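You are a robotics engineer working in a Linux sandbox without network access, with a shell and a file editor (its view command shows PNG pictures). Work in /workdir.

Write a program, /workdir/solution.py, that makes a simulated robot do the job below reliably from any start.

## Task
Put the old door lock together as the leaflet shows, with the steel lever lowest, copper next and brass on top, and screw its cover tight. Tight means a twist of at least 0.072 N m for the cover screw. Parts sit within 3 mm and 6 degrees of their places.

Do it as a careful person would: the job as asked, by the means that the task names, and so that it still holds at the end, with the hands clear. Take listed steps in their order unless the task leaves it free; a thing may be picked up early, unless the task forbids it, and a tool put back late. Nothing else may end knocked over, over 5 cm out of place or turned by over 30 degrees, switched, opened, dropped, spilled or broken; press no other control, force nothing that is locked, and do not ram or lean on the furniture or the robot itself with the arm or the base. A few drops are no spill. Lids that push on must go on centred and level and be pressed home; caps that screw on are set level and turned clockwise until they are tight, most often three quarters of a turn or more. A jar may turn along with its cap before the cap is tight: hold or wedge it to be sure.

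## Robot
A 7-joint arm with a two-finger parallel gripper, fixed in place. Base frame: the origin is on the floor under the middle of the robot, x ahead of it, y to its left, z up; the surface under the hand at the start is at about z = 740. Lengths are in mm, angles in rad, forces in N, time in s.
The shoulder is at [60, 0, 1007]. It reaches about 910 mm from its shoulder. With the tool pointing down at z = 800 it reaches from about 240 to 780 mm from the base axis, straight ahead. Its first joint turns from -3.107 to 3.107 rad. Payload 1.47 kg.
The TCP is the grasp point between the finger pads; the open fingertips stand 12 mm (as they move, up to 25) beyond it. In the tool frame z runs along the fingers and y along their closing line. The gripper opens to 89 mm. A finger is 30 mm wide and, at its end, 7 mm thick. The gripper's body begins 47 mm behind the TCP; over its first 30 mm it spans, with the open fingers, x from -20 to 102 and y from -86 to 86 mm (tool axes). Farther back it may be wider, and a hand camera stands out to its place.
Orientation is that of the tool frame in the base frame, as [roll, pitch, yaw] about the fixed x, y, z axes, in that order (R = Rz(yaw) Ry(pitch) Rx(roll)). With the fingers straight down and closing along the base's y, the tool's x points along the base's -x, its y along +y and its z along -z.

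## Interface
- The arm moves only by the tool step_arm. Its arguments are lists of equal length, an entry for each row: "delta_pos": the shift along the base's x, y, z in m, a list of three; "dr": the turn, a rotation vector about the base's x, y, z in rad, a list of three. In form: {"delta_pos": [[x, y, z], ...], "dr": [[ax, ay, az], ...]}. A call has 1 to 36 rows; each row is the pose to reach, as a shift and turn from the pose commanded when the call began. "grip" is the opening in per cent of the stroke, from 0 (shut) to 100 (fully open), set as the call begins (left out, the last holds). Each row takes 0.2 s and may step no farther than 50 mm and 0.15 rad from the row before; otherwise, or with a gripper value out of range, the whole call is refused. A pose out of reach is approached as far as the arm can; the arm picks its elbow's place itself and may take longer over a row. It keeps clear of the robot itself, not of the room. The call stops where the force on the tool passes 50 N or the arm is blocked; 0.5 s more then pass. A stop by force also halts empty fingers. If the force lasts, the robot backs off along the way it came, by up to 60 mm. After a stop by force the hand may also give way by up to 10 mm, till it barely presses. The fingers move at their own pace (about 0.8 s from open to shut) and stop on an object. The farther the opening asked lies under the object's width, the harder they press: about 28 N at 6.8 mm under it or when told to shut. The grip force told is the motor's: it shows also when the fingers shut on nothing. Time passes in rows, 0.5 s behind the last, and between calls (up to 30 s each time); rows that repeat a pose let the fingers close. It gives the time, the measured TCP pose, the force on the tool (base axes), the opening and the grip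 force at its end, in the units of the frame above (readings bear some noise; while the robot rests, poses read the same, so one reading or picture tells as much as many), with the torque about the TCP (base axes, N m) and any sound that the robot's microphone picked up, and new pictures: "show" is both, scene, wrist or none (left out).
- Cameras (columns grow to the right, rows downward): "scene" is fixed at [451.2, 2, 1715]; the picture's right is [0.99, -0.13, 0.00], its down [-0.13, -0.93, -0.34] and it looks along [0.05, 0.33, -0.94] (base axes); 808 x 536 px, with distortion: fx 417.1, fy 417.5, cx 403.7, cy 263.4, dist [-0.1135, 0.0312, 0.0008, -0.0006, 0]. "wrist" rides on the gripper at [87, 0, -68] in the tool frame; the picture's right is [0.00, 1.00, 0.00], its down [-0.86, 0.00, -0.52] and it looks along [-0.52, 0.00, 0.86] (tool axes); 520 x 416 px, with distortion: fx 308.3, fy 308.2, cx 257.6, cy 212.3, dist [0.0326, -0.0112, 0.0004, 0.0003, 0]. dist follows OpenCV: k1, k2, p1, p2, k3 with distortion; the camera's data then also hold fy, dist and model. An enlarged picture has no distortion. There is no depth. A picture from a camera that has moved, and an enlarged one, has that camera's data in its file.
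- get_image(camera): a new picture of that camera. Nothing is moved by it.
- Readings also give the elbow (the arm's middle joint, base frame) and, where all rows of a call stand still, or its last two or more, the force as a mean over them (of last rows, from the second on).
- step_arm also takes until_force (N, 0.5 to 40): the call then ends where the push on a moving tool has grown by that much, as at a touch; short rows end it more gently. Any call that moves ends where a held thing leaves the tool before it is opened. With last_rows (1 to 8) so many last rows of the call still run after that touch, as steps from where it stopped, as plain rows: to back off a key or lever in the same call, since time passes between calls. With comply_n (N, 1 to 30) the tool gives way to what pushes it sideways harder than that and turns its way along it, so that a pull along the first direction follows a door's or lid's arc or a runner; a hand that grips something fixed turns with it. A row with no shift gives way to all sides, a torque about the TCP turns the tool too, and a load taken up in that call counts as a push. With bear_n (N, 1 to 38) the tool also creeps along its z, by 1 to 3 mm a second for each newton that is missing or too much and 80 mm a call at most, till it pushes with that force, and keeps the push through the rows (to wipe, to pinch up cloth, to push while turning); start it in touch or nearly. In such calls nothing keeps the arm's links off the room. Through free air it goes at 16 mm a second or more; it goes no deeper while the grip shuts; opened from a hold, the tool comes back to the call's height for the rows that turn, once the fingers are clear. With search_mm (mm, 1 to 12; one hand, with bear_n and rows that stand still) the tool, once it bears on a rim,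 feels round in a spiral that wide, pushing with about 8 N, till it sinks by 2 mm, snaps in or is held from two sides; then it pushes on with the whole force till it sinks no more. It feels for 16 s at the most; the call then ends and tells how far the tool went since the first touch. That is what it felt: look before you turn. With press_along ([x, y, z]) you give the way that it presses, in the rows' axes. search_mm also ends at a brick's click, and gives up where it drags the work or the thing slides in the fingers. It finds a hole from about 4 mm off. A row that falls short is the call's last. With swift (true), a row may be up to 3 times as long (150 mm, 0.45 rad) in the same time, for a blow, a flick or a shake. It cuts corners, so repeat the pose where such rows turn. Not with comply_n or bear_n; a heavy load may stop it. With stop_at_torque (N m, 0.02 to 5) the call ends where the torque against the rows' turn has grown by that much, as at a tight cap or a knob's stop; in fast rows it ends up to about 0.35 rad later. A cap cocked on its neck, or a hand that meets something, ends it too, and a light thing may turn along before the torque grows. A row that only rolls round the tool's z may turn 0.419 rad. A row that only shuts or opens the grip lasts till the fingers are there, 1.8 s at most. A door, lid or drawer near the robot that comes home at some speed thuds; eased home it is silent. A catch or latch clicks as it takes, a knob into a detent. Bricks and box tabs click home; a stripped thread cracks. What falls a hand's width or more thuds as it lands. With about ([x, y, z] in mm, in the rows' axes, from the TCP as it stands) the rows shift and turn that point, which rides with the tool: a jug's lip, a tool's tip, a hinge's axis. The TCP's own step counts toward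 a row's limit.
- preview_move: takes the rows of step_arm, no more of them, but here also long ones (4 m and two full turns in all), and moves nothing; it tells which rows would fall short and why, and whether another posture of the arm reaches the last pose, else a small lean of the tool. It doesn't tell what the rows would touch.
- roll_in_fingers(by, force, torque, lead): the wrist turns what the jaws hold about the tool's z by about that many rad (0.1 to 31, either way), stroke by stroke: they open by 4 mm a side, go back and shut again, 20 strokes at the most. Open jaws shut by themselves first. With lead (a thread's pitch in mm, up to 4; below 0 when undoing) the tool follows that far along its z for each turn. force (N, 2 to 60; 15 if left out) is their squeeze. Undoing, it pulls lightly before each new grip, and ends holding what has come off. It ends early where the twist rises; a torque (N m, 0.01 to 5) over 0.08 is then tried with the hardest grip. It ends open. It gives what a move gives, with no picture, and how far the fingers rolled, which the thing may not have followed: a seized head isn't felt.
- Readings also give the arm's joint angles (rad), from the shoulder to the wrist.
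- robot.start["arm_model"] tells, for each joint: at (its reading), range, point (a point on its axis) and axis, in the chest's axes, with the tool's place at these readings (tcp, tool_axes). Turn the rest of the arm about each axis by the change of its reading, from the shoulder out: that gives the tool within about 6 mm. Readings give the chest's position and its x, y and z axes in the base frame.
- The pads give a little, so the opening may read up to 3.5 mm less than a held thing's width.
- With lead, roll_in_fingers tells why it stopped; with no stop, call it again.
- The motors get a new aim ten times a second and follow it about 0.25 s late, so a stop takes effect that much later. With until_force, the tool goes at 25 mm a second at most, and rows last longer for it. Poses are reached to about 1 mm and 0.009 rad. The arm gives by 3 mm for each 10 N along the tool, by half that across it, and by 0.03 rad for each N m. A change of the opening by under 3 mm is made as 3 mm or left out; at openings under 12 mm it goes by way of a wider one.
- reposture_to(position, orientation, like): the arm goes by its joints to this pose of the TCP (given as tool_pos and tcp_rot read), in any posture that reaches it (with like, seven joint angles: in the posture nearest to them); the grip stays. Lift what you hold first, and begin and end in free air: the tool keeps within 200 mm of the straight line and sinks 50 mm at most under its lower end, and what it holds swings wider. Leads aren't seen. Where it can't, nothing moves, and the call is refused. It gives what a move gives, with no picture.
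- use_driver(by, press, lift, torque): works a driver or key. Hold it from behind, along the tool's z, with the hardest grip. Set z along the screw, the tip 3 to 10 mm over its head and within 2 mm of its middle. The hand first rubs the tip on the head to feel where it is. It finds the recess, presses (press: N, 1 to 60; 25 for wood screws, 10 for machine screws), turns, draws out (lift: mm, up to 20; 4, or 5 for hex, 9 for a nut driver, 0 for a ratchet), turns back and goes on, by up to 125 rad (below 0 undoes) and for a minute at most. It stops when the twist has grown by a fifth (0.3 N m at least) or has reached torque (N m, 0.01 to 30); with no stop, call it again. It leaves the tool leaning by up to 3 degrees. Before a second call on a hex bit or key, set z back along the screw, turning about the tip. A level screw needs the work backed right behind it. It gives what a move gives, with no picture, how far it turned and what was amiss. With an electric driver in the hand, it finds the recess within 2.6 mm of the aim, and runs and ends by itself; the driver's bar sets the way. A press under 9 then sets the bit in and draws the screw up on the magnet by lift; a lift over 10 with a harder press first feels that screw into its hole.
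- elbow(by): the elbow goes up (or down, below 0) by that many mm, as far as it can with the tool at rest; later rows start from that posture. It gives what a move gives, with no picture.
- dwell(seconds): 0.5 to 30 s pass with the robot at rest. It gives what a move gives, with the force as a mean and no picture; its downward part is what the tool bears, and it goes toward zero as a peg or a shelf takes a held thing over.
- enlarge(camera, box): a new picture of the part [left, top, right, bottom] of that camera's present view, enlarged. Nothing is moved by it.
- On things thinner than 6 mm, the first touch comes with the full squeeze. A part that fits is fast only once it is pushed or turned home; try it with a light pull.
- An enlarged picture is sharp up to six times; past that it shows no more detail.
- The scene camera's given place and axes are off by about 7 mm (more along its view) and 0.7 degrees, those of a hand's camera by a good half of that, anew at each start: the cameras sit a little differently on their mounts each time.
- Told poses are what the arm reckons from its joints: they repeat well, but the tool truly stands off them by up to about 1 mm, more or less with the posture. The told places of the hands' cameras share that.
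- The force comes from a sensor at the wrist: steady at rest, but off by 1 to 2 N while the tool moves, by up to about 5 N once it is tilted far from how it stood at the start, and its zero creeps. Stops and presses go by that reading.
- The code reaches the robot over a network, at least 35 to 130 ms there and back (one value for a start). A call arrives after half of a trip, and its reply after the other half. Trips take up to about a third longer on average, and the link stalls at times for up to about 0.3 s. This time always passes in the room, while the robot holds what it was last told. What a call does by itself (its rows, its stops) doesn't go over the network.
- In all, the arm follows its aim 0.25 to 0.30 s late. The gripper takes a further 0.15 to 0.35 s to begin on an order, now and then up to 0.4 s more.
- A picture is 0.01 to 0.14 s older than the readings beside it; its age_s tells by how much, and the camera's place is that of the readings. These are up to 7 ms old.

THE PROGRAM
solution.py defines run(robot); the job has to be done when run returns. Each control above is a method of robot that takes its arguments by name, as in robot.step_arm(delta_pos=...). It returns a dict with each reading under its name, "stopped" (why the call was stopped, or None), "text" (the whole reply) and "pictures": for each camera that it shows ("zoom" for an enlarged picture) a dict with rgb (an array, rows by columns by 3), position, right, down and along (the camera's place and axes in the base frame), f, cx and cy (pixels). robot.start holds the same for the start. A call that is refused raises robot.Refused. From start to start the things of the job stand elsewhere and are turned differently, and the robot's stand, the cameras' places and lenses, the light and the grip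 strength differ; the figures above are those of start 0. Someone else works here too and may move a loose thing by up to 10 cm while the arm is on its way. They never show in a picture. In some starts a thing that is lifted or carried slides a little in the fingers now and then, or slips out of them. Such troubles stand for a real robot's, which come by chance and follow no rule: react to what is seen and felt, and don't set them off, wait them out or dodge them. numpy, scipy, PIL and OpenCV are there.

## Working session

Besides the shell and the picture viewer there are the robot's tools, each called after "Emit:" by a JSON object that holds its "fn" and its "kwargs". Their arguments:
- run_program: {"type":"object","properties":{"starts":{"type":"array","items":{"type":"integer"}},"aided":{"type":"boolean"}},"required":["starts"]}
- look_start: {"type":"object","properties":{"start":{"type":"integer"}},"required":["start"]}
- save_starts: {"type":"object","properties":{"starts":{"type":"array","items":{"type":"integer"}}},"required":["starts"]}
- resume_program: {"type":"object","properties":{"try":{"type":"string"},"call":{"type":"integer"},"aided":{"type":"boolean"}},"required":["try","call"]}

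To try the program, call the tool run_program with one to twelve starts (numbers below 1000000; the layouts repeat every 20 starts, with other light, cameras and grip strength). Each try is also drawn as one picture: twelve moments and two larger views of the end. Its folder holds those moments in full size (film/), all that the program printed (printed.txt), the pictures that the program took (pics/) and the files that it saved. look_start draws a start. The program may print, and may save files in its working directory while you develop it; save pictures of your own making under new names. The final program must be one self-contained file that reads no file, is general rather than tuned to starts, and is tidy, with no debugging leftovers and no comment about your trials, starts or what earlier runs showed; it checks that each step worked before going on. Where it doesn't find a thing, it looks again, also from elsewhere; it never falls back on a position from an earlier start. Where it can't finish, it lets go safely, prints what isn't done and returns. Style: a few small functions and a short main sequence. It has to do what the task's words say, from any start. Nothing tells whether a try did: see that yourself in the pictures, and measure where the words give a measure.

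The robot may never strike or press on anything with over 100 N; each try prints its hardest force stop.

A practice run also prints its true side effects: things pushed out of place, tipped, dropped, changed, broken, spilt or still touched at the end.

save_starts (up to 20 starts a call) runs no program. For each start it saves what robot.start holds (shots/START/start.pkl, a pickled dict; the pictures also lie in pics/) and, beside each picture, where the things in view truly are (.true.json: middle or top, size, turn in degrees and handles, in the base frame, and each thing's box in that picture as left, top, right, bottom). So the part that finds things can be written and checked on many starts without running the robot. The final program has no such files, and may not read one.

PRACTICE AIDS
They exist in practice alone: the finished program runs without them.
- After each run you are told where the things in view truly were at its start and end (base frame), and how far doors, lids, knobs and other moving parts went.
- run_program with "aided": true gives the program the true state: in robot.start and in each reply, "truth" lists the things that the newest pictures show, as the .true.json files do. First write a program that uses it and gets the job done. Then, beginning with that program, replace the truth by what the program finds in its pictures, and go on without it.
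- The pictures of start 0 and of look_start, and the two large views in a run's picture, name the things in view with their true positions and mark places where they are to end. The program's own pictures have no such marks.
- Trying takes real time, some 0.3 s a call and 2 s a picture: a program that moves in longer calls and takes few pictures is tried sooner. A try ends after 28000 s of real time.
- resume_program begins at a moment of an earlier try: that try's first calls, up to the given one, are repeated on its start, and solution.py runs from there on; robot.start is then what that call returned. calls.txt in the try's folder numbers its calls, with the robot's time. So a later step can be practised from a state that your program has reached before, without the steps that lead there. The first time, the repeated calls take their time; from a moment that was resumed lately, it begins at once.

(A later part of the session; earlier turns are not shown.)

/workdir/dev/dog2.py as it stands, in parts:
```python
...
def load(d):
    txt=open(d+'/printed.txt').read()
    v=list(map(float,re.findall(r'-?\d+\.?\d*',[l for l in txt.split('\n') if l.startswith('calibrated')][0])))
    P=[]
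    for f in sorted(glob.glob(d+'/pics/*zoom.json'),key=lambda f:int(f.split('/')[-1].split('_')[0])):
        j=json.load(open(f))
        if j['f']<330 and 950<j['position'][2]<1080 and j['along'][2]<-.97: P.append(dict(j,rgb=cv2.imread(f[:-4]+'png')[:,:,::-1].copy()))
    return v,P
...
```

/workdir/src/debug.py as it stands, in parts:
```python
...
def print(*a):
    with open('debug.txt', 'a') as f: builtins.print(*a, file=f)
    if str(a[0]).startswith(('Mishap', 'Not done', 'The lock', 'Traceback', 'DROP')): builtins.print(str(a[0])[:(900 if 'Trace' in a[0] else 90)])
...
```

```bash
cd /workdir; sed -n 381,720p src/d_job.py
```

```text
    def standing(self, thing):
        """The pose of a thing from the rack, if it is seen to stand there or in its seat."""
        for place in self.rack.pose @ pose(*thing.in_rack), thing.base.pose @ pose(*thing.seat):
            self.travel(raised(place @ thing.grip.tool(0, 0), 50))
            T, fit = self.sight(thing, place, [1, 1, 3, 1, 1, 3])
            if fit > 0.45:
                return T

    def inspect(self, thing):
        """A thing's pose as seen from two sides; it is taken to lie flat on the bench unless they show otherwise."""
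        T, middle, pictures = thing.pose, apply(thing.pose, thing.shape.middle), []
        for side in -60, 60:
            self.travel(self.hand.viewpoint(middle + side * unit(np.cross(UP, middle)), 200))
            pictures.append(self.hand.look(thing.points(), 20))
        tilts = np.array([(0, 0, 0), (0, 7, 0), (0, -7, 0), (0, 14, 0), (0, -14, 0), (10, 0, 0), (-10, 0, 0)])
        sides = thing.resting()
        for step, turns in (7, 2 * tilts), (4, [(0, 0, 0), (0, 0, 180)]), (3.5, tilts):
            now = max(sides, key=lambda side: side[2, :3] @ T[2, :3])
            tries = [raised(T @ inv(now), z) @ pose(0, 0, 0, *turn) @ side
                     for z, turn, side in product((0, -step, step), turns, sides if len(turns) == 2 else [now])]
            T, fit = self.match(thing, tries, [8, 8, 4, 4, 4, 5], pictures)
        spot = pose(*apply(T, thing.shape.middle)[:2], self.table)
        flat, flat_fit = self.match(thing, [spot @ side for side in sides], [8, 8, 0.7, 0, 0, 1e3], pictures)
        if thing is self.driver:
            T = T @ pose(0, 0, 0, bearing([T[2, 2], -T[2, 1]]), 0, 0)
        return None if max(fit, flat_fit) < 0.4 else flat if flat_fit > 0.87 * fit else T

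    def hindrance(self, T, width, points, top=0):
        """The cost of having the hand at T: for its wrist's roll, and for coming near the top or the points."""
        if not self.hand.reaches(T):
            return np.inf
        boxes = hand_boxes(width)
        return (abs(wrist_roll(T)) / 30 + 200 * max(0, self.table + top - deepest(T, boxes))
                + np.log1p([clash(T, boxes, points, margin) for margin in (0.5, 2, 6)]) @ [200, 30, 10])

    def stowing(self, thing, tool, width, points):
        """The cost of standing a thing in the rack from a hold."""
        if not thing.in_rack:
            return np.inf
        T = self.rack.pose @ pose(*thing.in_rack) @ tool
        return 2 * norm(lean_of(T)) + self.hindrance(raised(T, 2), width + 5, points, RACK.high[2])

    def detours(self, thing, T, points):
        """The holds that only serve to lift a thing from T, each after a cost that counts how it can then be laid."""
        holds = []
        for pinch, turn, side, pitch in product(thing.pinches, thing.turns(), (1, -1), range(-36, 64, 9)):
            up, width = (T @ turn)[2, :3], pinch.width
            slant, tool = abs(90 - angle_between(up, pinch.axis)), pinch.tool(up, side, pitch)
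            if slant < 40 and not clash(tool, hand_boxes(width + 2), thing.shape.points, 0):
                laying = min(thing.release(tool, width)[0], self.stowing(thing, tool, width, points))
                cost = DETOUR + pinch.cost + abs(pitch) + slant + laying
                holds += [(cost + 10 * (PLAY - play), Hold(turn, tool, width, play, False)) for play in (PLAY, 5)]
        return holds

    def choose(self, thing, T, holds, points):
        """The plainest of the holds on a thing at T, clear of the points and unlike those that failed; and its cost."""
        def extra(hold):
            tool = T @ hold.turn @ hold.tool
            again = sum(norm((B - tool)[:3, 3]) + norm(turn_of(inv(B) @ tool)) < 15 for B in thing.failed)
            return 150 * again + self.hindrance(tool, hold.width + hold.play, points)
        return cheapest(holds, extra)

    def plan(self, thing):
        T, points = thing.pose, self.obstacles(thing)
        cost, hold = self.choose(thing, T, thing.grips(), points)
        if cost > DETOUR:
            cost, hold = self.choose(thing, T, thing.grips() + self.detours(thing, T, points), points)
        if hold is None:
            self.lose(thing)
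            raise Trouble('it is out of reach')
        return hold

    def pick(self, thing):
        """Takes the thing up and returns how it is held."""
        hand = self.hand
        if thing.pose is None:
            self.search(thing)
        hold = self.plan(thing)
        T = thing.pose = thing.pose @ hold.turn
        closing = (T @ hold.tool)[:3, 1]
        up = unit(UP - closing * closing[2])
        clear = thing.points()[:, 2].max() - bottom(T @ hold.tool, hand_boxes(hold.width))
        hand.grip(hold.width + hold.play)
        self.travel(pose(*up * (clear + 31)) @ T @ hold.tool)
        for doubt in 3, 1:
            tip = doubt * ('lever' in thing.name)
            T, fit = self.sight(thing, T, [doubt, doubt, 0.5 + tip / 3, tip, tip + 0.2, doubt])
            if fit < 0.4:
                self.lose(thing)
                raise Trouble('it was no longer where it had been seen')
            hand.go(pose(*up * (clear + 7)) @ T @ hold.tool, pace=10)
        down = hand.lower(T @ hold.tool, beyond=0 if hold.works else 1, up=up) < 3.5
        if down:
            hand.grip(0)
        if not down or abs(hand.width - hold.width) > 3.5:
            thing.failed.append(T @ hold.tool)
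            self.lose(thing)
            raise Trouble('the fingers did not shut on it' if down else 'something was in the way of the fingers')
        self.load, self.held, thing.pose = thing, inv(hand.pose) @ T, T
        if thing.home is None:
            thing.home = T
        if not hand.rise(40):
            raise Trouble(hand.reply['stopped'])
        self.measure()
        return hold

    def measure(self, *more):
        """Measures how the load sits in the fingers, in a new picture and any more; returns the new one."""
        hand, thing = self.hand, self.load
        if hand.width < 1.5:
            raise Trouble('it is not in the fingers')
        frame = hand.pose @ pose(0, 0, fingertips(hand.width) - 3)
        pictures = [hand.look(thing.shape.at(hand.pose @ self.held), 10), *more]

        def near(T, sigma=(1, 0.8, 0.5, 0.7, 1.2, 1.2)):
            return self.sight(thing, T, sigma, pictures, frame=frame)
        T, fit = near(hand.pose @ self.held)
        for _ in range(3):
            slid = best(near(near(T, sigma)[0]) for sigma in ([4, 1, 4, 1, 6, 2], [2, 3, 3, 6, 2, 2]))
            if slid[1] < 1.12 * fit:
                break
            T, fit = slid
        if fit > 0.35:
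            self.held = inv(hand.pose) @ T
        thing.pose = hand.pose @ self.held
        return pictures[0]

    def aim(self, base):
        """Measures the load and what it goes into from one place, so that the camera's errors cancel."""
        picture = self.hand.look(base.points(), 12)
        T, fit = self.sight(base, base.pose, [0.7, 0.7, 0.4, 0.1, 0.1, 0.3], [picture, self.measure(picture)])
        return T if fit > 0.35 else base.pose

    def put(self, base, seat, slack):
        """Lets the load down into its seat on the base, feeling for the way in where it is stopped, and lets go."""
        hand, thing = self.hand, self.load
        self.travel(raised(base.pose @ seat, thing.hover) @ inv(self.held))
        for _ in range(3):
            place = self.aim(base) @ seat
            goal = place @ inv(self.held)
            hand.settle(raised(goal, thing.hover - 3))
            if hand.lower(goal, beyond=3) > slack:
                hand.follow([hand.pose] * 10, bear_n=5, search_mm=2, press_along=(-UP).tolist())
            if (hand.pose - goal)[2, 3] < slack:
                self.let_go()
                return place
            hand.go(raised(goal, thing.hover), pace=8)
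        raise Trouble('it does not go in')

    def let_go(self):
        """Opens the fingers a little and draws them up."""
        if self.load:
            self.load.pose, self.load = self.hand.pose @ self.held, None
        self.hand.grip(self.hand.width + 5)
        self.hand.rise(35)

    def check(self, thing, place, **tolerances):
        """Makes sure that the thing is seen in its place, if need be from elsewhere."""
        for doubt in 1, 3:
            T, fit = self.sight(thing, place, doubt * np.array([1, 1, 1, 1, 1, 2]))
            thing.pose = T if fit > 0.35 else thing.pose
            if fit > 0.35 and thing.sits(place, **tolerances):
                return
            self.travel(self.hand.viewpoint(apply(place, thing.shape.middle), 220))
        raise Trouble('it is not seen in its place')

    def free_place(self, loose, rest):
        """A place near the load's home with room to let it go, to let it lie and to take it anew."""
        thing, points, others = self.load, self.obstacles(self.load), self.known(self.load)
        holds = thing.grips() if rest[2, 2] > 0.9 else self.detours(thing, rest, points)
        least = min((cost for cost, _ in holds), default=0)
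        holds = [(cost - least, hold) for cost, hold in holds if cost < least + 45]

        def crowding(place):
            T = place @ rest
            cost = self.hindrance(place @ loose @ inv(self.held), self.hand.width + 5, points)
            cost += 100 * np.log1p(clash(T, [thing.shape.bounds], points, 10) + sum(
                clash(other.pose, [other.shape.bounds], apply(T, thing.shape.hull), 10) for other in others))
            return cost + (min(self.choose(thing, T, holds, points)[0], 300) if cost < 200 else 300)
        home = apply(thing.home, thing.shape.middle)[:2]
        spots = [home, *(apply(self.case.pose, (x, y, 0))[:2] for x, y in product(*BENCH))]
        places = [(0.5 * norm(spot - home) + 0.4 * abs(turn), pose(*spot, self.table, 0, 0, bearing(thing.home[:3, 0]) + turn))
                  for spot in spots for turn in range(-180, 180, 20)]
        return cheapest(places, crowding)[1]

    def lay(self):
        """Lays the load back: into the rack, or on the bench and as upright as the hand can turn it."""
        hand, thing = self.hand, self.load
        cost, loose, rest = thing.release(inv(self.held), hand.width)
        if self.stowing(thing, inv(self.held), hand.width, self.obstacles(thing)) < cost:
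            thing.pose = self.put(self.rack, pose(*thing.in_rack), slack=5.5)
            return
        place = self.free_place(loose, rest)
        goal = place @ loose @ inv(self.held)
        self.travel(raised(goal, 15))
        hand.lower(goal, beyond=4)
        self.let_go()
        thing.pose = thing.home = place @ rest
        if angle_between(loose[2, :3], UP) > 15:
            self.lose(thing)

    def recover(self):
        """After a mishap: lays back what the hand still holds, and draws it clear."""
        hand, thing = self.hand, self.load
        if thing and hand.holds():
            with suppress(Trouble):
                return self.lay()
            if hand.holds():
                hand.lower(raised(hand.pose, self.table + 20 - hand.pose[2, 3]))
        self.let_go()
        if thing:
            self.lose(thing)

    def unwind(self):
        """Brings the arm high over the case and into its plain posture."""
        T = self.hand.viewpoint(self.case.pose[:3, 3], 450)
        with suppress(Trouble):
            self.travel(T)
        if self.hand.pose[2, 3] > self.table + 280:
            self.hand.reposture(T)

    def take(self, thing):
        """Takes the thing in its working grip; one that lies badly for that is first turned over or laid elsewhere."""
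        for _ in range(4):
            if self.pick(thing).works:
                return
            self.lay()
        raise Trouble('it does not come to lie so that it can be taken')

    def persist(self, step, thing):
        """Does a step, and after a mishap does it anew."""
        for attempt in range(ATTEMPTS):
            try:
                if attempt:
                    self.unwind()
                return step(self, thing)
            except (Trouble, self.hand.robot.Refused) as trouble:
                print(f'Mishap with the {thing.name}: {trouble}')
                self.recover()
        raise Trouble(f'the {thing.name} could not be handled')


# ---------------------------------------------------------------- the job

SEATED, PITCH = -12.3, 0.7  # the screw's tip under the cover once its head is down, and its thread
TIGHT = 0.17                # N m; well over the 0.072 asked, for the wrist's sensor is noisy


def fit(bench, part):
    """Puts a part into its seat, unless it was lost and has fallen in."""
    place, missing = part.base.pose @ pose(*part.seat), part.pose is None
    if missing:
        bench.search(part)
    if not (missing and part.sits(place)):
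        bench.take(part)
        place = bench.put(part.base, pose(*part.seat), part.slack)
    bench.check(part, place)
    part.pose = part.base.pose @ pose(*part.seat)


def run_down(bench, screw):
    """Turns the screw in with the fingers, in short strokes that keep clear of the cover's rib."""
    hand, cover, stroke = bench.hand, screw.base, 68
    goal = cover.pose @ hand_pose((*SCREW_AT, 3.2 + fingertips(18)), 150 + stroke / 2)
    hand.grip(18)
    bench.travel(raised(goal, 20))
    screw.pose, _ = bench.sight(screw, screw.pose, [0.5, 0.5, 0, 0, 0, 0])
    goal[:2, 3] = screw.pose[:2, 3]
    hand.settle(raised(goal, 12))
    touch = hand.lower(goal, beyond=3)
    if touch > 3:
        raise Trouble('the fingers do not get down beside it')
    hand.settle(raised(goal, touch + 0.5))
    for _ in range(int(((screw.pose - cover.pose)[2, 3] - SEATED) / PITCH * 360 / stroke)):
        hand.grip(6)
        turned = hand.turn(stroke) and hand.width > 7
        hand.grip(13)
        if not turned or not hand.turn(-stroke):
            break
    hand.rise(20)
    bench.check(screw, cover.pose @ pose(*SCREW_AT, SEATED), shift=1.5, turn=180)


def sweep(bench, screw):
    """Sets the screwdriver on the screw and turns it as far as the arm can; returns the twist that it held."""
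    hand, heading = bench.hand, bearing(screw.pose[:3, 3]) + 152

    def over(T):
        return pose(*apply(T, (0, 0, 20))) @ spin(heading - 180) @ pose(0, 0, 0, 0, -90, 0) @ inv(bench.held)

    def twist(angle):
        tip = hand.pose[:3, :3] @ bench.held[:3, 3]
        if not hand.turn(angle, bear_n=8, press_along=(-UP).tolist(), about=tip.tolist()):
            raise Trouble(hand.reply['stopped'])
        return hand.reply['moment'][2] - zero
    bench.travel(raised(over(screw.pose), 16))
    hand.lift_elbow()
    for height in 8, 5:
        goal = over(bench.aim(screw))
        hand.settle(raised(goal, height))
    zero, held = hand.reply['moment'][2], 0
    hand.lower(goal, beyond=5)
    for _ in range(17):
        if held < TIGHT and twist(6) > TIGHT:
            held = (twist(0) + twist(0)) / 2
    hand.rise(12)
    hand.go(raised(goal, 12))
    return held


def tighten(bench, driver):
    """Tightens the screw with the screwdriver and lays that back."""
    bench.take(driver)
    for _ in range(8):
        if bench.twist < TIGHT:
            bench.twist = sweep(bench, bench.screw)
    if bench.twist < TIGHT:
        raise Trouble('the screw does not get tight')
    bench.lay()
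    bench.check(driver, driver.home, shift=25, turn=180)


def run(robot):
    bench = Bench(robot)
    try:
        bench.calibrate(bench.find_case())
        bench.find_leaflet()
        bench.take_stock()
        for part in bench.parts:
            bench.persist(fit, part)
            if part is bench.screw:
                bench.persist(run_down, part)
                bench.persist(tighten, bench.driver)
            bench.todo.remove(part)
        print(f'The lock is put together; its screw held {bench.twist:.2f} N m.')
    except (Trouble, robot.Refused) as trouble:
        print(f'Not done: {", ".join(part.name for part in bench.todo)}; {trouble}')
        bench.recover()
    bench.hand.rise(120)
```

```bash
cd /workdir; cat src/debug.py src/drop.py src/flip.py; ls dev; cat dev/sub.py dev/brief.sh dev/t_plan.py
```

```text
# ================================================================ development only
import pickle, time, traceback
np.set_printoptions(precision=2, suppress=True, linewidth=200)
_locate, _run, LOG, _B = locate, run, [], []
SHAPES = {'CASE': CASE, 'COVER': COVER, 'HUB': HUB, 'DEAD_BOLT': DEAD_BOLT, 'LATCH': LATCH, 'SCREW': SCREW, 'ROSE': ROSE, 'KEY': KEY, 'KNOB': KNOB, 'RACK': RACK, 'TRAY': TRAY, 'RAILS': RAILS, 'DRIVER': DRIVER, 'FINGER': FINGER, 'LEAFLET': LEAFLET}
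def _name(shape):
    for k, v in SHAPES.items():
        if v is shape: return k
    return 'LEVER%d' % round(-shape.low[1] - 1) if abs(shape.high[2] - 4) < .1 else 'X'
def _cf(T):
    c = _B[0].case.pose
    return T if c is None else inv(c) @ T
def locate(pictures, shape, T, sigma, others=(), frame=None, wary=False):
    t = time.process_time()
    R, fit = _locate(pictures, shape, T, sigma, others, frame, wary)
    n = len(LOG)
    LOG.append(dict(pictures=[(p.data, p.mount) for p in pictures], shape=_name(shape), T=T, sigma=sigma, others=[(_name(s), P) for s, P in others], frame=frame, wary=wary, R=R, fit=fit))
    print(f'      [{n}] {_name(shape)} fit {fit:.2f} at {apply(_cf(R), shape.middle).round()} moved {apply(_cf(R), shape.middle) - apply(_cf(T), shape.middle)} {turn_of(inv(T) @ R)} {time.process_time() - t:.1f}s')
    return R, fit
_init = Picture.__init__
def _picture(self, data, mount):
    _init(self, data, mount)
    self.data, self.mount = dict(data, rgb=cv2.imencode('.jpg', data['rgb'], [cv2.IMWRITE_JPEG_QUALITY, 97, cv2.IMWRITE_JPEG_SAMPLING_FACTOR, cv2.IMWRITE_JPEG_SAMPLING_FACTOR_444])[1]), mount
Picture.__init__ = _picture
def _wrap(owner, name, before=None, after=None):
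    f = getattr(owner, name) if owner else globals()[name]
    def g(*a, **k):
        if before: before(*a, **k)
        r = f(*a, **k)
        if after: after(r, *a, **k)
        return r
    setattr(owner, name, g) if owner else globals().__setitem__(name, g)
_N = [0]
def _st(h): r = h.reply; return f"t {r['time']} F {r['force']} M {r['moment']} w {r['width']}"
_TRUE = {}
def _truth(t):
    return [(v['centre'], v['yaw'], 'tilt', v['tilt'], v['foot_top_z']) for k, v in _TRUE.items() if k.endswith(t.name)]
def _spy(s, robot):
    _B.append(s)
    f = robot.enlarge
    def g(**k):
        r = f(**k)
        for v in r.get('truth') or []: _TRUE[v['name']] = v
        return r
    robot.enlarge = g
_wrap(Bench, '__init__', before=_spy)
_wrap(Bench, 'match', after=lambda r, b, t, *a: print('    match', t.name, round(r[1], 2), apply(r[0], t.shape.middle).round(), r[0][:3, 2]))
_wrap(Hand, 'grip', after=lambda r, h, w: w == 0 and print('   shut', h.width))
_wrap(Hand, 'read', after=lambda r, h, reply: (not r and 'as much as was asked' not in reply['stopped'] and print('   STOP', reply['stopped'][:150], _st(h)), [print('   SOUND', l) for l in reply.get('text', '').split('\n') if l.startswith(('sound', 'heard'))]))
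_wrap(Hand, 'lower', after=lambda r, h, goal, **k: print(f'   lowered {r:.2f}', apply(inv(goal), h.pose[:3, 3])[:2], _st(h)))
_wrap(Hand, 'turn', after=lambda r, h, a, **k: print('   stroke', _st(h)) if not k and a > 0 else k and print(f'   turn {a} tip', apply(inv(_B[0].parts[7].pose) @ h.pose, _B[0].held[:3, 3]), _st(h), h.reply['joint angles']))
_wrap(Bench, 'calibrate', after=lambda r, b, rough: print('calibrated', b.case.pose[:3, 3], round(bearing(b.case.pose[:3, 0]), 2), b.hand.mount[:3, 3], turn_of(b.hand.mount)))
_wrap(Bench, 'look_over', before=lambda b, p, d: print('  over', np.round(p), d))
_wrap(Bench, 'survey', after=lambda r, b, w, *a: [print('  found', t.name, None if t.pose is None else (apply(t.pose, t.shape.middle).round(), round(bearing(t.pose[:3, 0]))), _truth(t)) for t in w])
def _pitch(T): return round(np.degrees(np.arctan2(T[2, 0], -T[2, 2])))
def _plan_said(h, b, t):
    T = t.pose @ h.turn @ h.tool
    print('   plan', 'WORK' if h.works else 'pinch', h.width, 'tip', apply(h.tool, (0, 0, fingertips(h.width))).round(), 'pitch', _pitch(T), 'slant', round(np.degrees(np.arcsin(T[2, 1]))), 'roll', round(wrist_roll(T)), 'play', h.play, 'clash', [int(clash(T, hand_boxes(h.width + h.play), b.obstacles(t), m)) for m in (0.5, 2, 6)], 'up', t.pose[2, :3])
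_wrap(Bench, 'plan', after=_plan_said)
_wrap(Bench, 'unwind', before=lambda b: print('   unwind', b.hand.reply['joint angles']), after=lambda r, b: print('       ->', b.hand.reply['joint angles']))
_wrap(Bench, 'pick', before=lambda b, t: print('== pick', t.name, b.hand.reply['time']))
_wrap(Bench, 'put', before=lambda b, *a, **k: print('== put', b.load.name, b.hand.reply['time']))
_wrap(Hand, 'lift_elbow', before=lambda h: print('   elbow', h.reply['elbow'], h.reply['joint angles']), after=lambda r, h: print('      ->', h.reply['elbow'], h.reply['joint angles']))
_wrap(Bench, 'inspect', after=lambda r, b, t: print('  inspected', t.name, None if r is None else (apply(r, t.shape.middle).round(1), 'z axis', r[:3, 2], round(bearing(r[:3, 0])), 'log', len(LOG) - 1), _truth(t)))
_wrap(Bench, 'free_place', after=lambda r, b, loose, rest: print('== lay', b.load.name, 'at', _cf(r)[:2, 3].round(), round(bearing(_cf(r)[:3, 0])), 'tilt', round(angle_between(loose[2, :3], UP)), 'fall', round(apply(loose, b.load.shape.hull)[:, 2].min()), 'lean', _pitch(loose @ inv(b.held)), 'roll', round(wrist_roll(r @ loose @ inv(b.held))), 'rest', rest[2, :3]))
_wrap(Bench, 'check', before=lambda b, t, *a, **k: print('   check'))
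_wrap(Bench, 'measure', before=lambda b, *a: _N.__setitem__(0, b.held), after=lambda r, b, *a: print('   held', apply(b.held, b.load.shape.middle) - apply(_N[0], b.load.shape.middle), turn_of(b.held @ inv(_N[0])), _st(b.hand)))
_wrap(None, 'run_down', before=lambda b, s: print('== run down', b.hand.reply['time']))
_wrap(None, 'sweep', before=lambda b, s: print('== sweep', b.hand.reply['time']))
_wrap(None, 'guesses', after=lambda r, p, shape, frame, T, sigma, o, c: sigma[5] > 500 and print('    guess', _name(shape), [(round(float(s), 2), *map(int, x[:2])) for s, x in r[0]]))
def _colour(r, picture, T):
    face = np.mgrid[-36:-8:2, -8:9:2, 3:4].reshape(3, -1).T
    c = np.median(cv2.remap(picture.rgb, np.float32(picture.project(apply(inv(picture.camera) @ T, face)))[None], None, cv2.INTER_LINEAR)[0], axis=0) + 1
    print('    colour', r, c, c[1:] / c[0])
_wrap(None, 'metal', after=_colour)
import builtins
def print(*a):
    with open('debug.txt', 'a') as f: builtins.print(*a, file=f)
    if str(a[0]).startswith(('Mishap', 'Not done', 'The lock', 'Traceback', 'DROP')): builtins.print(str(a[0])[:(900 if 'Trace' in a[0] else 90)])
def run(robot):
    try:
        _run(robot)
    except Exception:
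        print(traceback.format_exc())
    finally:
        pickle.dump(LOG, open('log.pkl', 'wb'))


# deliberate releases, to try the recovery
_rng = np.random.default_rng()
_plan = {n: _rng.uniform(0.1, 0.95) for n in ('hub', 'dead bolt', 'latch bolt', 'steel lever', 'copper lever', 'brass lever', 'cover', 'rose', 'screwdriver') if _rng.random() < 0.8}
_along = Hand.run_along
def _run_along(self, poses):
    b = _B[0]
    if b.load is not None and b.load.name in _plan and len(poses) > 4:
        share = _plan.pop(b.load.name)
        way = np.cumsum([norm((B - A)[:3, 3]) for A, B in zip([self.pose] + poses, poses)])
        k = max(1, int(np.searchsorted(way, share * way[-1] * (0.5 if b.load is b.driver else 1))))
        _along(self, poses[:k])
        T = self.pose @ b.held
        print(f'DROP {b.load.name} share {share:.2f} at {apply(_cf(T), b.load.shape.middle).round()}')
        self.follow([self.pose] * 3, grip=min(100.0, (self.width + 8) / STROKE * 100))
        self.follow([self.pose] * 3, grip=0.0)
        raise Trouble('released')
    _along(self, poses)
Hand.run_along = _run_along
_persist = Bench.persist
def _go_on(self, step, thing):
    if thing.in_rack:
        thing.pose = thing.base.pose @ pose(*thing.seat) if thing is self.screw else thing.pose
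        return
    try:
        _persist(self, step, thing)
    except Trouble as t:
        print('Not done:', t)
        if thing.name == 'cover': raise
Bench.persist = _go_on
def sweep(bench, screw):
    heading = bearing(screw.pose[:3, 3]) + 152
    bench.travel(raised(pose(*apply(screw.pose, (0, 0, 20))) @ spin(heading - 180) @ pose(0, 0, 0, 0, -90, 0) @ inv(bench.held), 16))
    return 1


# parts are laid on a wrong side on purpose, to try the turning over
_rng, _TARGET = np.random.default_rng(), [None]
_angle, _grips = angle_between, Thing.grips
def angle_between(a, b):
    return _angle(a, _TARGET[0] if b is UP and a.ndim == 2 and _TARGET[0] is not None else b)
_choose = Bench.plan
def _plan(self, thing):
    if _TARGET[0] is None: return _choose(self, thing)
    Thing.grips = lambda t: []
    try: return _choose(self, thing)
    finally: Thing.grips = _grips
Bench.plan = _plan
def _spoil(bench, part):
    if part.pose is None: bench.search(part)
    _TARGET[0] = part.sides[_rng.integers(len(part.sides))][2, :3]
    print(f'DROP {part.name} onto side {_TARGET[0]}')
    try:
        bench.pick(part); bench.lay()
    finally:
        _TARGET[0] = None
_persist = Bench.persist
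def _go_on(self, step, thing):
    if thing.in_rack or thing is self.driver: return
    if thing.sides and thing.name != 'copper lever':
        try: _spoil(self, thing)
        except Trouble as t:
            print('Mishap in spoiling', t); self.recover()
        print('== spoilt')
    try:
        _persist(self, step, thing)
    except Trouble as t:
        print('Not done:', t)
        if thing.name == 'cover': raise
Bench.persist = _go_on
ATTEMPTS = 3
base.py
brief.sh
cal0.py
cal1.py
dog.py
dog2.py
fit1.pkl
fit2.py
fitshape.py
geo.py
ims.pkl
insp.py
insp2.py
knobfit.py
meas.py
mix.py
models0.py
o2.py
orth.py
p_dead.py
p_latch.py
p_tray.py
pfit.py
raw.py
rect.py
refit.py
regress.py
rings.py
runs
scores.py
sheet.py
show.py
slides.py
sub.py
t_cal.py
t_fing.py
t_iso.py
t_leaf.py
t_plan.py
t_search.py
t_tray.py
t_tray2.py
t_two.py
tri.py
def sub(p,*pairs):
    s=open('/workdir/src/'+p+'.py').read()
    for a,b in pairs:
        assert s.count(a)==1,(a,s.count(a))
        s=s.replace(a,b)
    open('/workdir/src/'+p+'.py','w').write(s)
#!/bin/bash
# brief.sh RUN 'from-regex' lines
awk "/$2/{f=1} f" /workdir/runs/$1/debug.txt | grep -v -E '^      \[|guess|    match|    colour|^  over|== pick|   check|STOP' | sed -e 's/ F \[.*\] w/ w/' -e 's/array//g' -e 's/np.float64//g' -e 's/  */ /g' | cut -c1-200 | head -${3:-40}
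"""offline: plans for things lying on their sides"""
import sys,pickle,glob,time
exec(''.join(open(f'/workdir/src/{f}.py').read() for f in ('a_shapes','b_vision','c_arm','d_job')))
np.set_printoptions(precision=2,suppress=True,linewidth=200)
class R: start=pickle.load(open('/workdir/shots/0/start.pkl','rb'))
def bench():
    b=Bench(R); b.table=740
    b.case.pose=pose(428,379,761)@spin(-45); C=b.case.pose@pose(0,0,-21)
    b.leaflet.pose=pose(657,431,740)@spin(-38); b.tray.pose=C@pose(-219.5,-76); b.rack.pose=pose(620.5,242,740)@spin(-45)
    true={'latch bolt':(450,659,0,-43),'dead bolt':(300,596,0,-42),'hub':(585,406,0,-23),'steel lever':(219,481,14,-45),'copper lever':(258,520,14,-45),'brass lever':(179,441,14,-45),'cover':(526,131,0,-48),'rose':(656,323,0,-17),'screwdriver':(319,300,0,-44)}
    for t in [b.driver,*b.parts]:
        if t.in_rack: t.pose=b.rack.pose@pose(*t.in_rack)
        else: x,y,z,a=true[t.name]; t.pose=pose(x,y,740+z,0,0,a)@t.resting()[0]
        t.home=t.pose
    return b
def describe(b,t,hold):
    T=t.pose@hold.turn@hold.tool
    tip=apply(hold.tool,(0,0,fingertips(hold.width)))
    return f"{'WORK' if hold.works else 'pinch'} w{hold.width} play {hold.play} tip {tip.round()} pitch {np.degrees(np.arctan2(T[2,0],-T[2,2])):.0f} roll {wrist_roll(T):.0f}"
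if __name__=='__main__':
    b=bench()
    for t in [b.driver,*b.parts]:
        t0=time.time(); print(t.name,'at home:',describe(b,t,b.plan(t)),'%.1fs'%(time.time()-t0))
    rng=np.random.default_rng(int(sys.argv[1]) if len(sys.argv)>1 else 0)
    for t in [b.driver,*b.parts]:
        if t.in_rack or t.name in('copper lever','steel lever'): continue
        for k,side in enumerate(t.resting()):
            home=t.home
            t.pose=b.case.pose@pose(-90,135,-21,0,0,rng.uniform(0,360))@side
            print(t.name,'side',k)
            for step in range(4):
                t0=time.time(); hold=b.plan(t); t1=time.time()
                if hold.works and (step or t is not b.driver): print('    ',describe(b,t,hold)); break
                b.load,b.held,b.hand.width=t,inv(hold.tool),hold.width
                cost,loose,rest=t.release(hold.tool,hold.width); place=b.free_place(loose,rest); H=place@loose@hold.tool
                print('    ',describe(b,t,hold),'| cost %.0f tilt %.0f fall %.0f lean %.0f rest %.0f'%(cost,angle_between(loose[2,:3],UP),apply(loose,t.shape.hull)[:,2].min(),np.degrees(np.arctan2(H[2,0],-H[2,2])),angle_between(rest[2,:3],UP)),'at',(inv(b.case.pose)@place)[:2,3],round(bearing((inv(b.case.pose)@place)[:3,0])),'%.1fs %.1fs'%(t1-t0,time.time()-t1))
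                t.pose=t.home=place@rest
            t.pose=t.home=home
```

```bash
cd /workdir; ls shots | head -30; python3 - <<'E'
import json,glob,numpy as np
for s in (0,4,7):
    f=sorted(glob.glob(f'shots/{s}/pics/*scene*.true.json'))
    d=json.load(open(f[0]))
    d=d if isinstance(d,list) else d.get('things',d)
    print(s)
    for v in d: print('  ',{k:v[k] for k in v if k not in('box',)})
E
cat dev/pfit.py dev/p_tray.py dev/t_tray.py dev/show.py dev/mix.py dev/raw.py
```

```text
0
1
10
11
12
13
14
15
16
17
18
19
2
3
4
5
6
7
8
9
0
   {'name': 'latch bolt', 'centre': [450.0, 659.0, 747.0], 'size': [84.0, 22.0, 14.0], 'yaw': -43.0, 'tilt': 0, 'foot_top_z': [740.0, 755.0]}
   {'name': 'dead bolt', 'centre': [300.0, 596.0, 748.0], 'size': [131.0, 26.0, 15.0], 'yaw': -42.0, 'tilt': 0, 'foot_top_z': [740.0, 755.0]}
   {'name': 'spindle hub', 'centre': [585.0, 406.0, 750.0], 'size': [22.0, 39.0, 19.0], 'yaw': -23.0, 'tilt': 0, 'foot_top_z': [740.0, 759.0]}
   {'name': 'steel lever', 'centre': [219.0, 481.0, 755.0], 'size': [79.0, 26.0, 3.0], 'yaw': -45.0, 'tilt': 0, 'foot_top_z': [754.0, 757.0]}
   {'name': 'copper lever', 'centre': [258.0, 520.0, 755.0], 'size': [79.0, 27.0, 3.0], 'yaw': -45.0, 'tilt': 0, 'foot_top_z': [754.0, 757.0]}
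   {'name': 'brass lever', 'centre': [179.0, 441.0, 755.0], 'size': [79.0, 28.0, 3.0], 'yaw': -45.0, 'tilt': 0, 'foot_top_z': [754.0, 757.0]}
   {'name': 'lock cover', 'centre': [526.0, 131.0, 748.0], 'size': [150.0, 116.0, 16.0], 'yaw': -48.0, 'tilt': 0, 'foot_top_z': [740.0, 756.0]}
   {'name': 'knob rose', 'centre': [656.0, 323.0, 744.0], 'size': [46.0, 46.0, 9.0], 'yaw': -17.0, 'tilt': 0, 'foot_top_z': [740.0, 749.0]}
   {'name': 'door knob', 'centre': [668.0, 194.0, 781.0], 'size': [50.0, 50.0, 74.0], 'yaw': -45.0, 'tilt': 0, 'foot_top_z': [744.0, 818.0]}
   {'name': 'door key', 'centre': [612.0, 251.0, 777.0], 'size': [28.0, 6.0, 67.0], 'yaw': -45.0, 'tilt': 0, 'foot_top_z': [744.0, 811.0]}
   {'name': 'cover screw', 'centre': [566.0, 297.0, 766.0], 'size': [9.0, 9.0, 20.0], 'yaw': -45.0, 'tilt': 0, 'foot_top_z': [756.0, 776.0]}
   {'name': 'cross screwdriver', 'centre': [319.0, 300.0, 755.0], 'size': [204.0, 34.0, 31.0], 'yaw': 136.0, 'tilt': 0, 'foot_top_z': [740.0, 771.0], 'handles': [[360.0, 261.0, 755.0]]}
4
   {'name': 'latch bolt', 'centre': [693.0, 211.0, 747.0], 'size': [84.0, 22.0, 14.0], 'yaw': -93.0, 'tilt': 0, 'foot_top_z': [740.0, 755.0]}
   {'name': 'dead bolt', 'centre': [636.0, 192.0, 748.0], 'size': [131.0, 26.0, 15.0], 'yaw': -82.0, 'tilt': 0, 'foot_top_z': [740.0, 755.0]}
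   {'name': 'spindle hub', 'centre': [698.0, -226.0, 750.0], 'size': [22.0, 39.0, 19.0], 'yaw': -57.0, 'tilt': 0, 'foot_top_z': [740.0, 759.0]}
   {'name': 'steel lever', 'centre': [495.0, 185.0, 755.0], 'size': [79.0, 26.0, 3.0], 'yaw': -90.0, 'tilt': 0, 'foot_top_z': [754.0, 757.0]}
   {'name': 'copper lever', 'centre': [557.0, 185.0, 755.0], 'size': [79.0, 27.0, 3.0], 'yaw': -89.0, 'tilt': 0, 'foot_top_z': [754.0, 757.0]}
   {'name': 'brass lever', 'centre': [438.0, 185.0, 755.0], 'size': [79.0, 28.0, 3.0], 'yaw': -90.0, 'tilt': 0, 'foot_top_z': [754.0, 757.0]}
   {'name': 'lock cover', 'centre': [471.0, -289.0, 748.0], 'size': [150.0, 116.0, 16.0], 'yaw': -78.0, 'tilt': 0, 'foot_top_z': [740.0, 756.0]}
   {'name': 'knob rose', 'centre': [789.0, -243.0, 744.0], 'size': [46.0, 46.0, 9.0], 'yaw': -80.0, 'tilt': 0, 'foot_top_z': [740.0, 749.0]}
   {'name': 'door knob', 'centre': [610.0, -335.0, 781.0], 'size': [50.0, 50.0, 74.0], 'yaw': -90.0, 'tilt': 0, 'foot_top_z': [744.0, 818.0]}
   {'name': 'door key', 'centre': [610.0, -255.0, 777.0], 'size': [28.0, 6.0, 67.0], 'yaw': -90.0, 'tilt': 0, 'foot_top_z': [744.0, 811.0]}
   {'name': 'cover screw', 'centre': [610.0, -190.0, 766.0], 'size': [9.0, 9.0, 20.0], 'yaw': -90.0, 'tilt': 0, 'foot_top_z': [756.0, 776.0]}
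   {'name': 'cross screwdriver', 'centre': [433.0, -53.0, 755.0], 'size': [204.0, 34.0, 31.0], 'yaw': 91.0, 'tilt': 0, 'foot_top_z': [740.0, 771.0], 'handles': [[434.0, -110.0, 755.0]]}
   {'name': 'acorn finial', 'centre': [455.0, 425.0, 778.0], 'size': [26.0, 26.0, 36.0], 'yaw': -90.0, 'tilt': 0, 'foot_top_z': [760.0, 796.0]}
   {'name': 'end post', 'centre': [585.0, 425.0, 820.0], 'size': [28.0, 28.0, 147.0], 'yaw': -90.0, 'tilt': 0, 'foot_top_z': [747.0, 894.0]}
   {'name': 'acorn finial', 'centre': [515.0, 425.0, 778.0], 'size': [26.0, 26.0, 36.0], 'yaw': -90.0, 'tilt': 0, 'foot_top_z': [760.0, 796.0]}
   {'name': 'leaflet', 'centre': [836.0, 39.0, 873.0], 'size': [420.0, 193.0, 265.0], 'yaw': -90.0, 'tilt': 0, 'foot_top_z': [740.0, 1005.0]}
7
   {'name': 'latch bolt', 'centre': [292.0, 642.0, 747.0], 'size': [84.0, 22.0, 14.0], 'yaw': -49.0, 'tilt': 0, 'foot_top_z': [740.0, 755.0]}
   {'name': 'dead bolt', 'centre': [318.0, 545.0, 748.0], 'size': [131.0, 26.0, 15.0], 'yaw': -46.0, 'tilt': 0, 'foot_top_z': [740.0, 755.0]}
   {'name': 'spindle hub', 'centre': [679.0, 337.0, 750.0], 'size': [22.0, 39.0, 19.0], 'yaw': -42.0, 'tilt': 0, 'foot_top_z': [740.0, 759.0]}
   {'name': 'steel lever', 'centre': [219.0, 481.0, 755.0], 'size': [79.0, 26.0, 3.0], 'yaw': -45.0, 'tilt': 0, 'foot_top_z': [754.0, 757.0]}
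   {'name': 'copper lever', 'centre': [258.0, 520.0, 755.0], 'size': [79.0, 27.0, 3.0], 'yaw': -45.0, 'tilt': 0, 'foot_top_z': [754.0, 757.0]}
   {'name': 'brass lever', 'centre': [179.0, 441.0, 755.0], 'size': [79.0, 28.0, 3.0], 'yaw': -45.0, 'tilt': 0, 'foot_top_z': [754.0, 757.0]}
   {'name': 'lock cover', 'centre': [560.0, 147.0, 748.0], 'size': [150.0, 116.0, 16.0], 'yaw': -45.0, 'tilt': 0, 'foot_top_z': [740.0, 756.0]}
   {'name': 'knob rose', 'centre': [734.0, 315.0, 744.0], 'size': [46.0, 46.0, 9.0], 'yaw': -43.0, 'tilt': 0, 'foot_top_z': [740.0, 749.0]}
   {'name': 'door knob', 'centre': [668.0, 194.0, 781.0], 'size': [50.0, 50.0, 74.0], 'yaw': -45.0, 'tilt': 0, 'foot_top_z': [744.0, 818.0]}
   {'name': 'door key', 'centre': [612.0, 251.0, 777.0], 'size': [28.0, 6.0, 67.0], 'yaw': -45.0, 'tilt': 0, 'foot_top_z': [744.0, 811.0]}
   {'name': 'cover screw', 'centre': [566.0, 297.0, 766.0], 'size': [9.0, 9.0, 20.0], 'yaw': -45.0, 'tilt': 0, 'foot_top_z': [756.0, 776.0]}
   {'name': 'cross screwdriver', 'centre': [333.0, 249.0, 755.0], 'size': [204.0, 34.0, 31.0], 'yaw': 137.0, 'tilt': 0, 'foot_top_z': [740.0, 771.0], 'handles': [[374.0, 211.0, 755.0]]}
   {'name': 'leaflet', 'centre': [593.0, 615.0, 873.0], 'size': [420.0, 193.0, 265.0], 'yaw': -40.0, 'tilt': 0, 'foot_top_z': [740.0, 1005.0]}
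"""fit the measures of a shape to logged pictures"""
import sys
sys.path.insert(0,'/workdir/dev')
from show import *
from t_tray import told
def pfit(make,p,groups,reaches=(2,2,1,1,.6,.6,.4,.3,.3,.25),psig=1.5):
    """groups: [T, pictures, others, sigma]"""
    names=list(p); n=len(names); x=np.zeros(n+6*len(groups)); sig=np.r_[[psig]*n,np.concatenate([np.maximum(g[3],1e-3) for g in groups])]
    def shp(x): return make(**{k:p[k]+x[j] for j,k in enumerate(names)})
    for reach in reaches:
        S=shp(x); dP=[]
        for j in range(n):
            for e in (1e-3,-1e-3):
                y=x.copy(); y[j]+=e; Q=shp(y)
                if len(Q.points)==len(S.points): dP.append((Q.points-S.points)/e); break
            else: dP.append(0*S.points)
        H=np.diag(sig**-2.); g=-x/sig**2; st=[]; ims=[]
        for k,(T,P,oth,_) in enumerate(groups):
            F=pose(*apply(T,S.middle*0+groups[k][4]) if len(groups[k])>4 else T[:3,3]); a=n+6*k
            W=lambda v:F@pose(*v)@inv(F)@T
            for pic in P:
                i=pic.outline(S,W(x[a:a+6]),oth); C=lambda v:inv(pic.camera)@W(v)
                edge,across,clear,length=nearest_edges(pic,S,i,C(x[a:a+6]),reach)
                r=lambda v,Pt:((pic.project(apply(C(v),Pt))-edge)*across).sum(1)
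                r0=r(x[a:a+6],S.points[i])
                J=np.array([(r(x[a:a+6],S.points[i]+.01*d[i])-r0)/.01 for d in dP]+[(r(x[a:a+6]+d,S.points[i])-r0)/.01 for d in np.eye(6)*.01]).T
                cols=list(range(n))+list(range(a,a+6)); w=clear*length/(10*np.maximum(reach,norm(across,axis=1))**2)
                H[np.ix_(cols,cols)]+=J.T@(J*w[:,None]); g[cols]-=J.T@(w*r0); st.append(round(float(clear@length/length.sum()),2))
                if reach==reaches[-1]: ims.append(draw(pic,S,W(x[a:a+6]),oth,str(st[-1])))
        x+=np.linalg.solve(H,g)
    sd=np.sqrt(np.diag(inv(H)))
    print(st); print(', '.join(f'{k}={p[k]+x[j]:.2f}(±{sd[j]:.2f})' for j,k in enumerate(names))); print(x[n:].reshape(-1,6))
    return ims
from pfit import *
def make(w,l,h,a,b,t,e): return Shape([box(-w,w,-l,l,0,h),box(-b,-a,-e,e,h,t),box(a,b,-e,e,h,t)])
G=[]
for run,case in ('022_start4',pose(569.39,-34.72,761.81,0,0,-89.39)),('022_start0',pose(427.37,378.61,761.42,0,0,-45.03)):
    L=log(run); m=L[100]['pictures'][0][1]
    import json,glob
    fs=[int(f[-13:-10]) for f in sorted(glob.glob(f'/workdir/runs/{run}/pics/0*_zoom.json')) if abs(json.load(open(f))['f']-308)<25]
    P=[told(run,k,m) for k in fs]; T=case@pose(-219.5,-76,-21)
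    P=[(k,p) for k,p in zip(fs,P) if norm((p.camera-T)[:2,3])<40]; print([k for k,p in P])
    lev={}
    for e in L[:110]:
        if e['shape'].startswith('LEVER') and e['fit']>.6: lev[tuple((e['R'][:2,3]/20).round())]=(globals()[e['shape']],e['R']); last=e
    close=[pics(e)[0] for e in L[:110] if e['shape'].startswith('LEVER') and e['fit']>.6][::6]
    print(len(lev),len(close))
    G.append([T,[p for k,p in P]+close[:2],list(lev.values()),[3,3,0,0,0,1]])
ims=pfit(make,dict(w=48,l=82,h=6,a=27,b=35,t=14,e=80),G)
sheet(ims,'/workdir/pics/a.png',3,(660,528))
import sys,json
sys.path.insert(0,'/workdir/dev')
from show import *
def told(run,k,mount):
    d=json.load(open(f'/workdir/runs/{run}/pics/{k:03d}_zoom.json')); d['rgb']=cv2.imread(f'/workdir/runs/{run}/pics/{k:03d}_zoom.png')[:,:,::-1].copy()
    return Picture(d,mount)
if __name__=='__main__':
    ims=[]
    for run,case,ks in ('022_start4',pose(569.39,-34.72,761.81,0,0,-89.39),(40,42)),('022_start0',pose(427.37,378.61,761.42,0,0,-45.03),()):
        L=log(run); m=L[100]['pictures'][0][1]
        for k in ks:
            p=told(run,k,m); print(p.camera[:3,3]); T=case@pose(-219.5,-76,-21)
            ims.append(draw(p,TRAY,T,(),str(k)))
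    L=log('022_start4')
    for n in (569,587): ims.append(draw(pics(L[n])[0],TRAY,T,(),str(n)))
    sheet(ims,'/workdir/pics/a.png',2,(1000,800))
"""show.py RUN n,n,n [cols] : overlays of logged fits"""
import sys,pickle,glob
sys.path.insert(0,'/workdir/dev')
exec(''.join(open(f'/workdir/src/{f}.py').read() for f in ('a_shapes','b_vision')))
from sheet import sheet
np.set_printoptions(precision=2,suppress=True,linewidth=200)
LEVER14,LEVER15,LEVER16=lever_shape(13.6,6.9),lever_shape(14.7,7.7),lever_shape(16,8.4)
def log(run): return pickle.load(open(sorted(glob.glob(f"/workdir/runs/{run}/log.pkl") or glob.glob(f"/workdir/runs/{run}*/log.pkl"))[0],"rb"))
def pics(e): return [Picture(dict(d,rgb=cv2.imdecode(d['rgb'],1)),m) for d,m in e['pictures']]
def others(e): return [(globals()[n],P) for n,P in e['others'] if n in globals()]
def draw(pic,shape,T,oth=(),label=''):
    gain=min(3,230/np.percentile(pic.rgb,99))
    im=cv2.resize(np.clip(pic.rgb*gain,0,255).astype(np.uint8),None,fx=2,fy=2,interpolation=cv2.INTER_CUBIC)
    i=pic.outline(shape,T,oth); C=inv(pic.camera)@T
    if len(i):
        w=nearest_edges(pic,shape,i,C,.25)[2]
        for u,k in zip(pic.project(apply(C,shape.points[i])),w): cv2.circle(im,(int(round((u[0]*2+.5)*4)),int(round((u[1]*2+.5)*4))),7,(0,255,0) if k>.3 else (255,0,255),-1,cv2.LINE_AA,2)
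    cv2.putText(im,label,(8,34),0,1.1,(255,255,0),2)
    return im
if __name__=='__main__':
    L=log(sys.argv[1]); ims=[]
    for n in eval('['+sys.argv[2]+']'):
        e=L[n]
        for p in pics(e): ims.append(draw(p,globals()[e['shape']],e['R'],others(e),f"{n} {e['shape']} {e['fit']:.2f}"))
    cols=int(sys.argv[3]) if len(sys.argv)>3 else 3; w=min(1040,2000//cols)
    sheet(ims,'/workdir/pics/a.png',cols,(w,w*4//5))
"""mix.py cols RUN:n,n RUN:n ... : overlays from several runs"""
from show import *
ims=[]
for a in sys.argv[2:]:
    run,ns=a.split(':'); L=log(run)
    for n in eval('['+ns+']'):
        e=L[n]; ims.append(draw(pics(e)[-1],globals()[e['shape']],e['R'],others(e),f"{n} {e['shape']} {e['fit']:.2f}"))
cols=int(sys.argv[1]); w=min(1040,2000//cols)
sheet(ims,'/workdir/pics/a.png',cols,(w,w*4//5))
"""raw.py RUN k,k,k cols : the k-th pictures that the program took"""
import sys,glob,cv2,numpy as np
sys.path.insert(0,'/workdir/dev')
from sheet import sheet
F=sorted(glob.glob(glob.glob(f'/workdir/runs/{sys.argv[1]}*')[0]+'/pics/*.png'),key=lambda f:int(f.split('/')[-1].split('_')[0]))
ims=[]
for k in eval('['+sys.argv[2]+']'):
    im=cv2.imread(F[k])[:,:,::-1]; im=np.ascontiguousarray(np.clip(im*min(3,240/np.percentile(im,99)),0,255).astype(np.uint8)); cv2.putText(im,str(k),(5,20),0,.6,(255,255,0),1); ims.append(im)
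cols=int(sys.argv[3]); w=min(1040,2000//cols)
sheet(ims,'/workdir/pics/a.png',cols,(w,w*4//5))
print(len(F))
```

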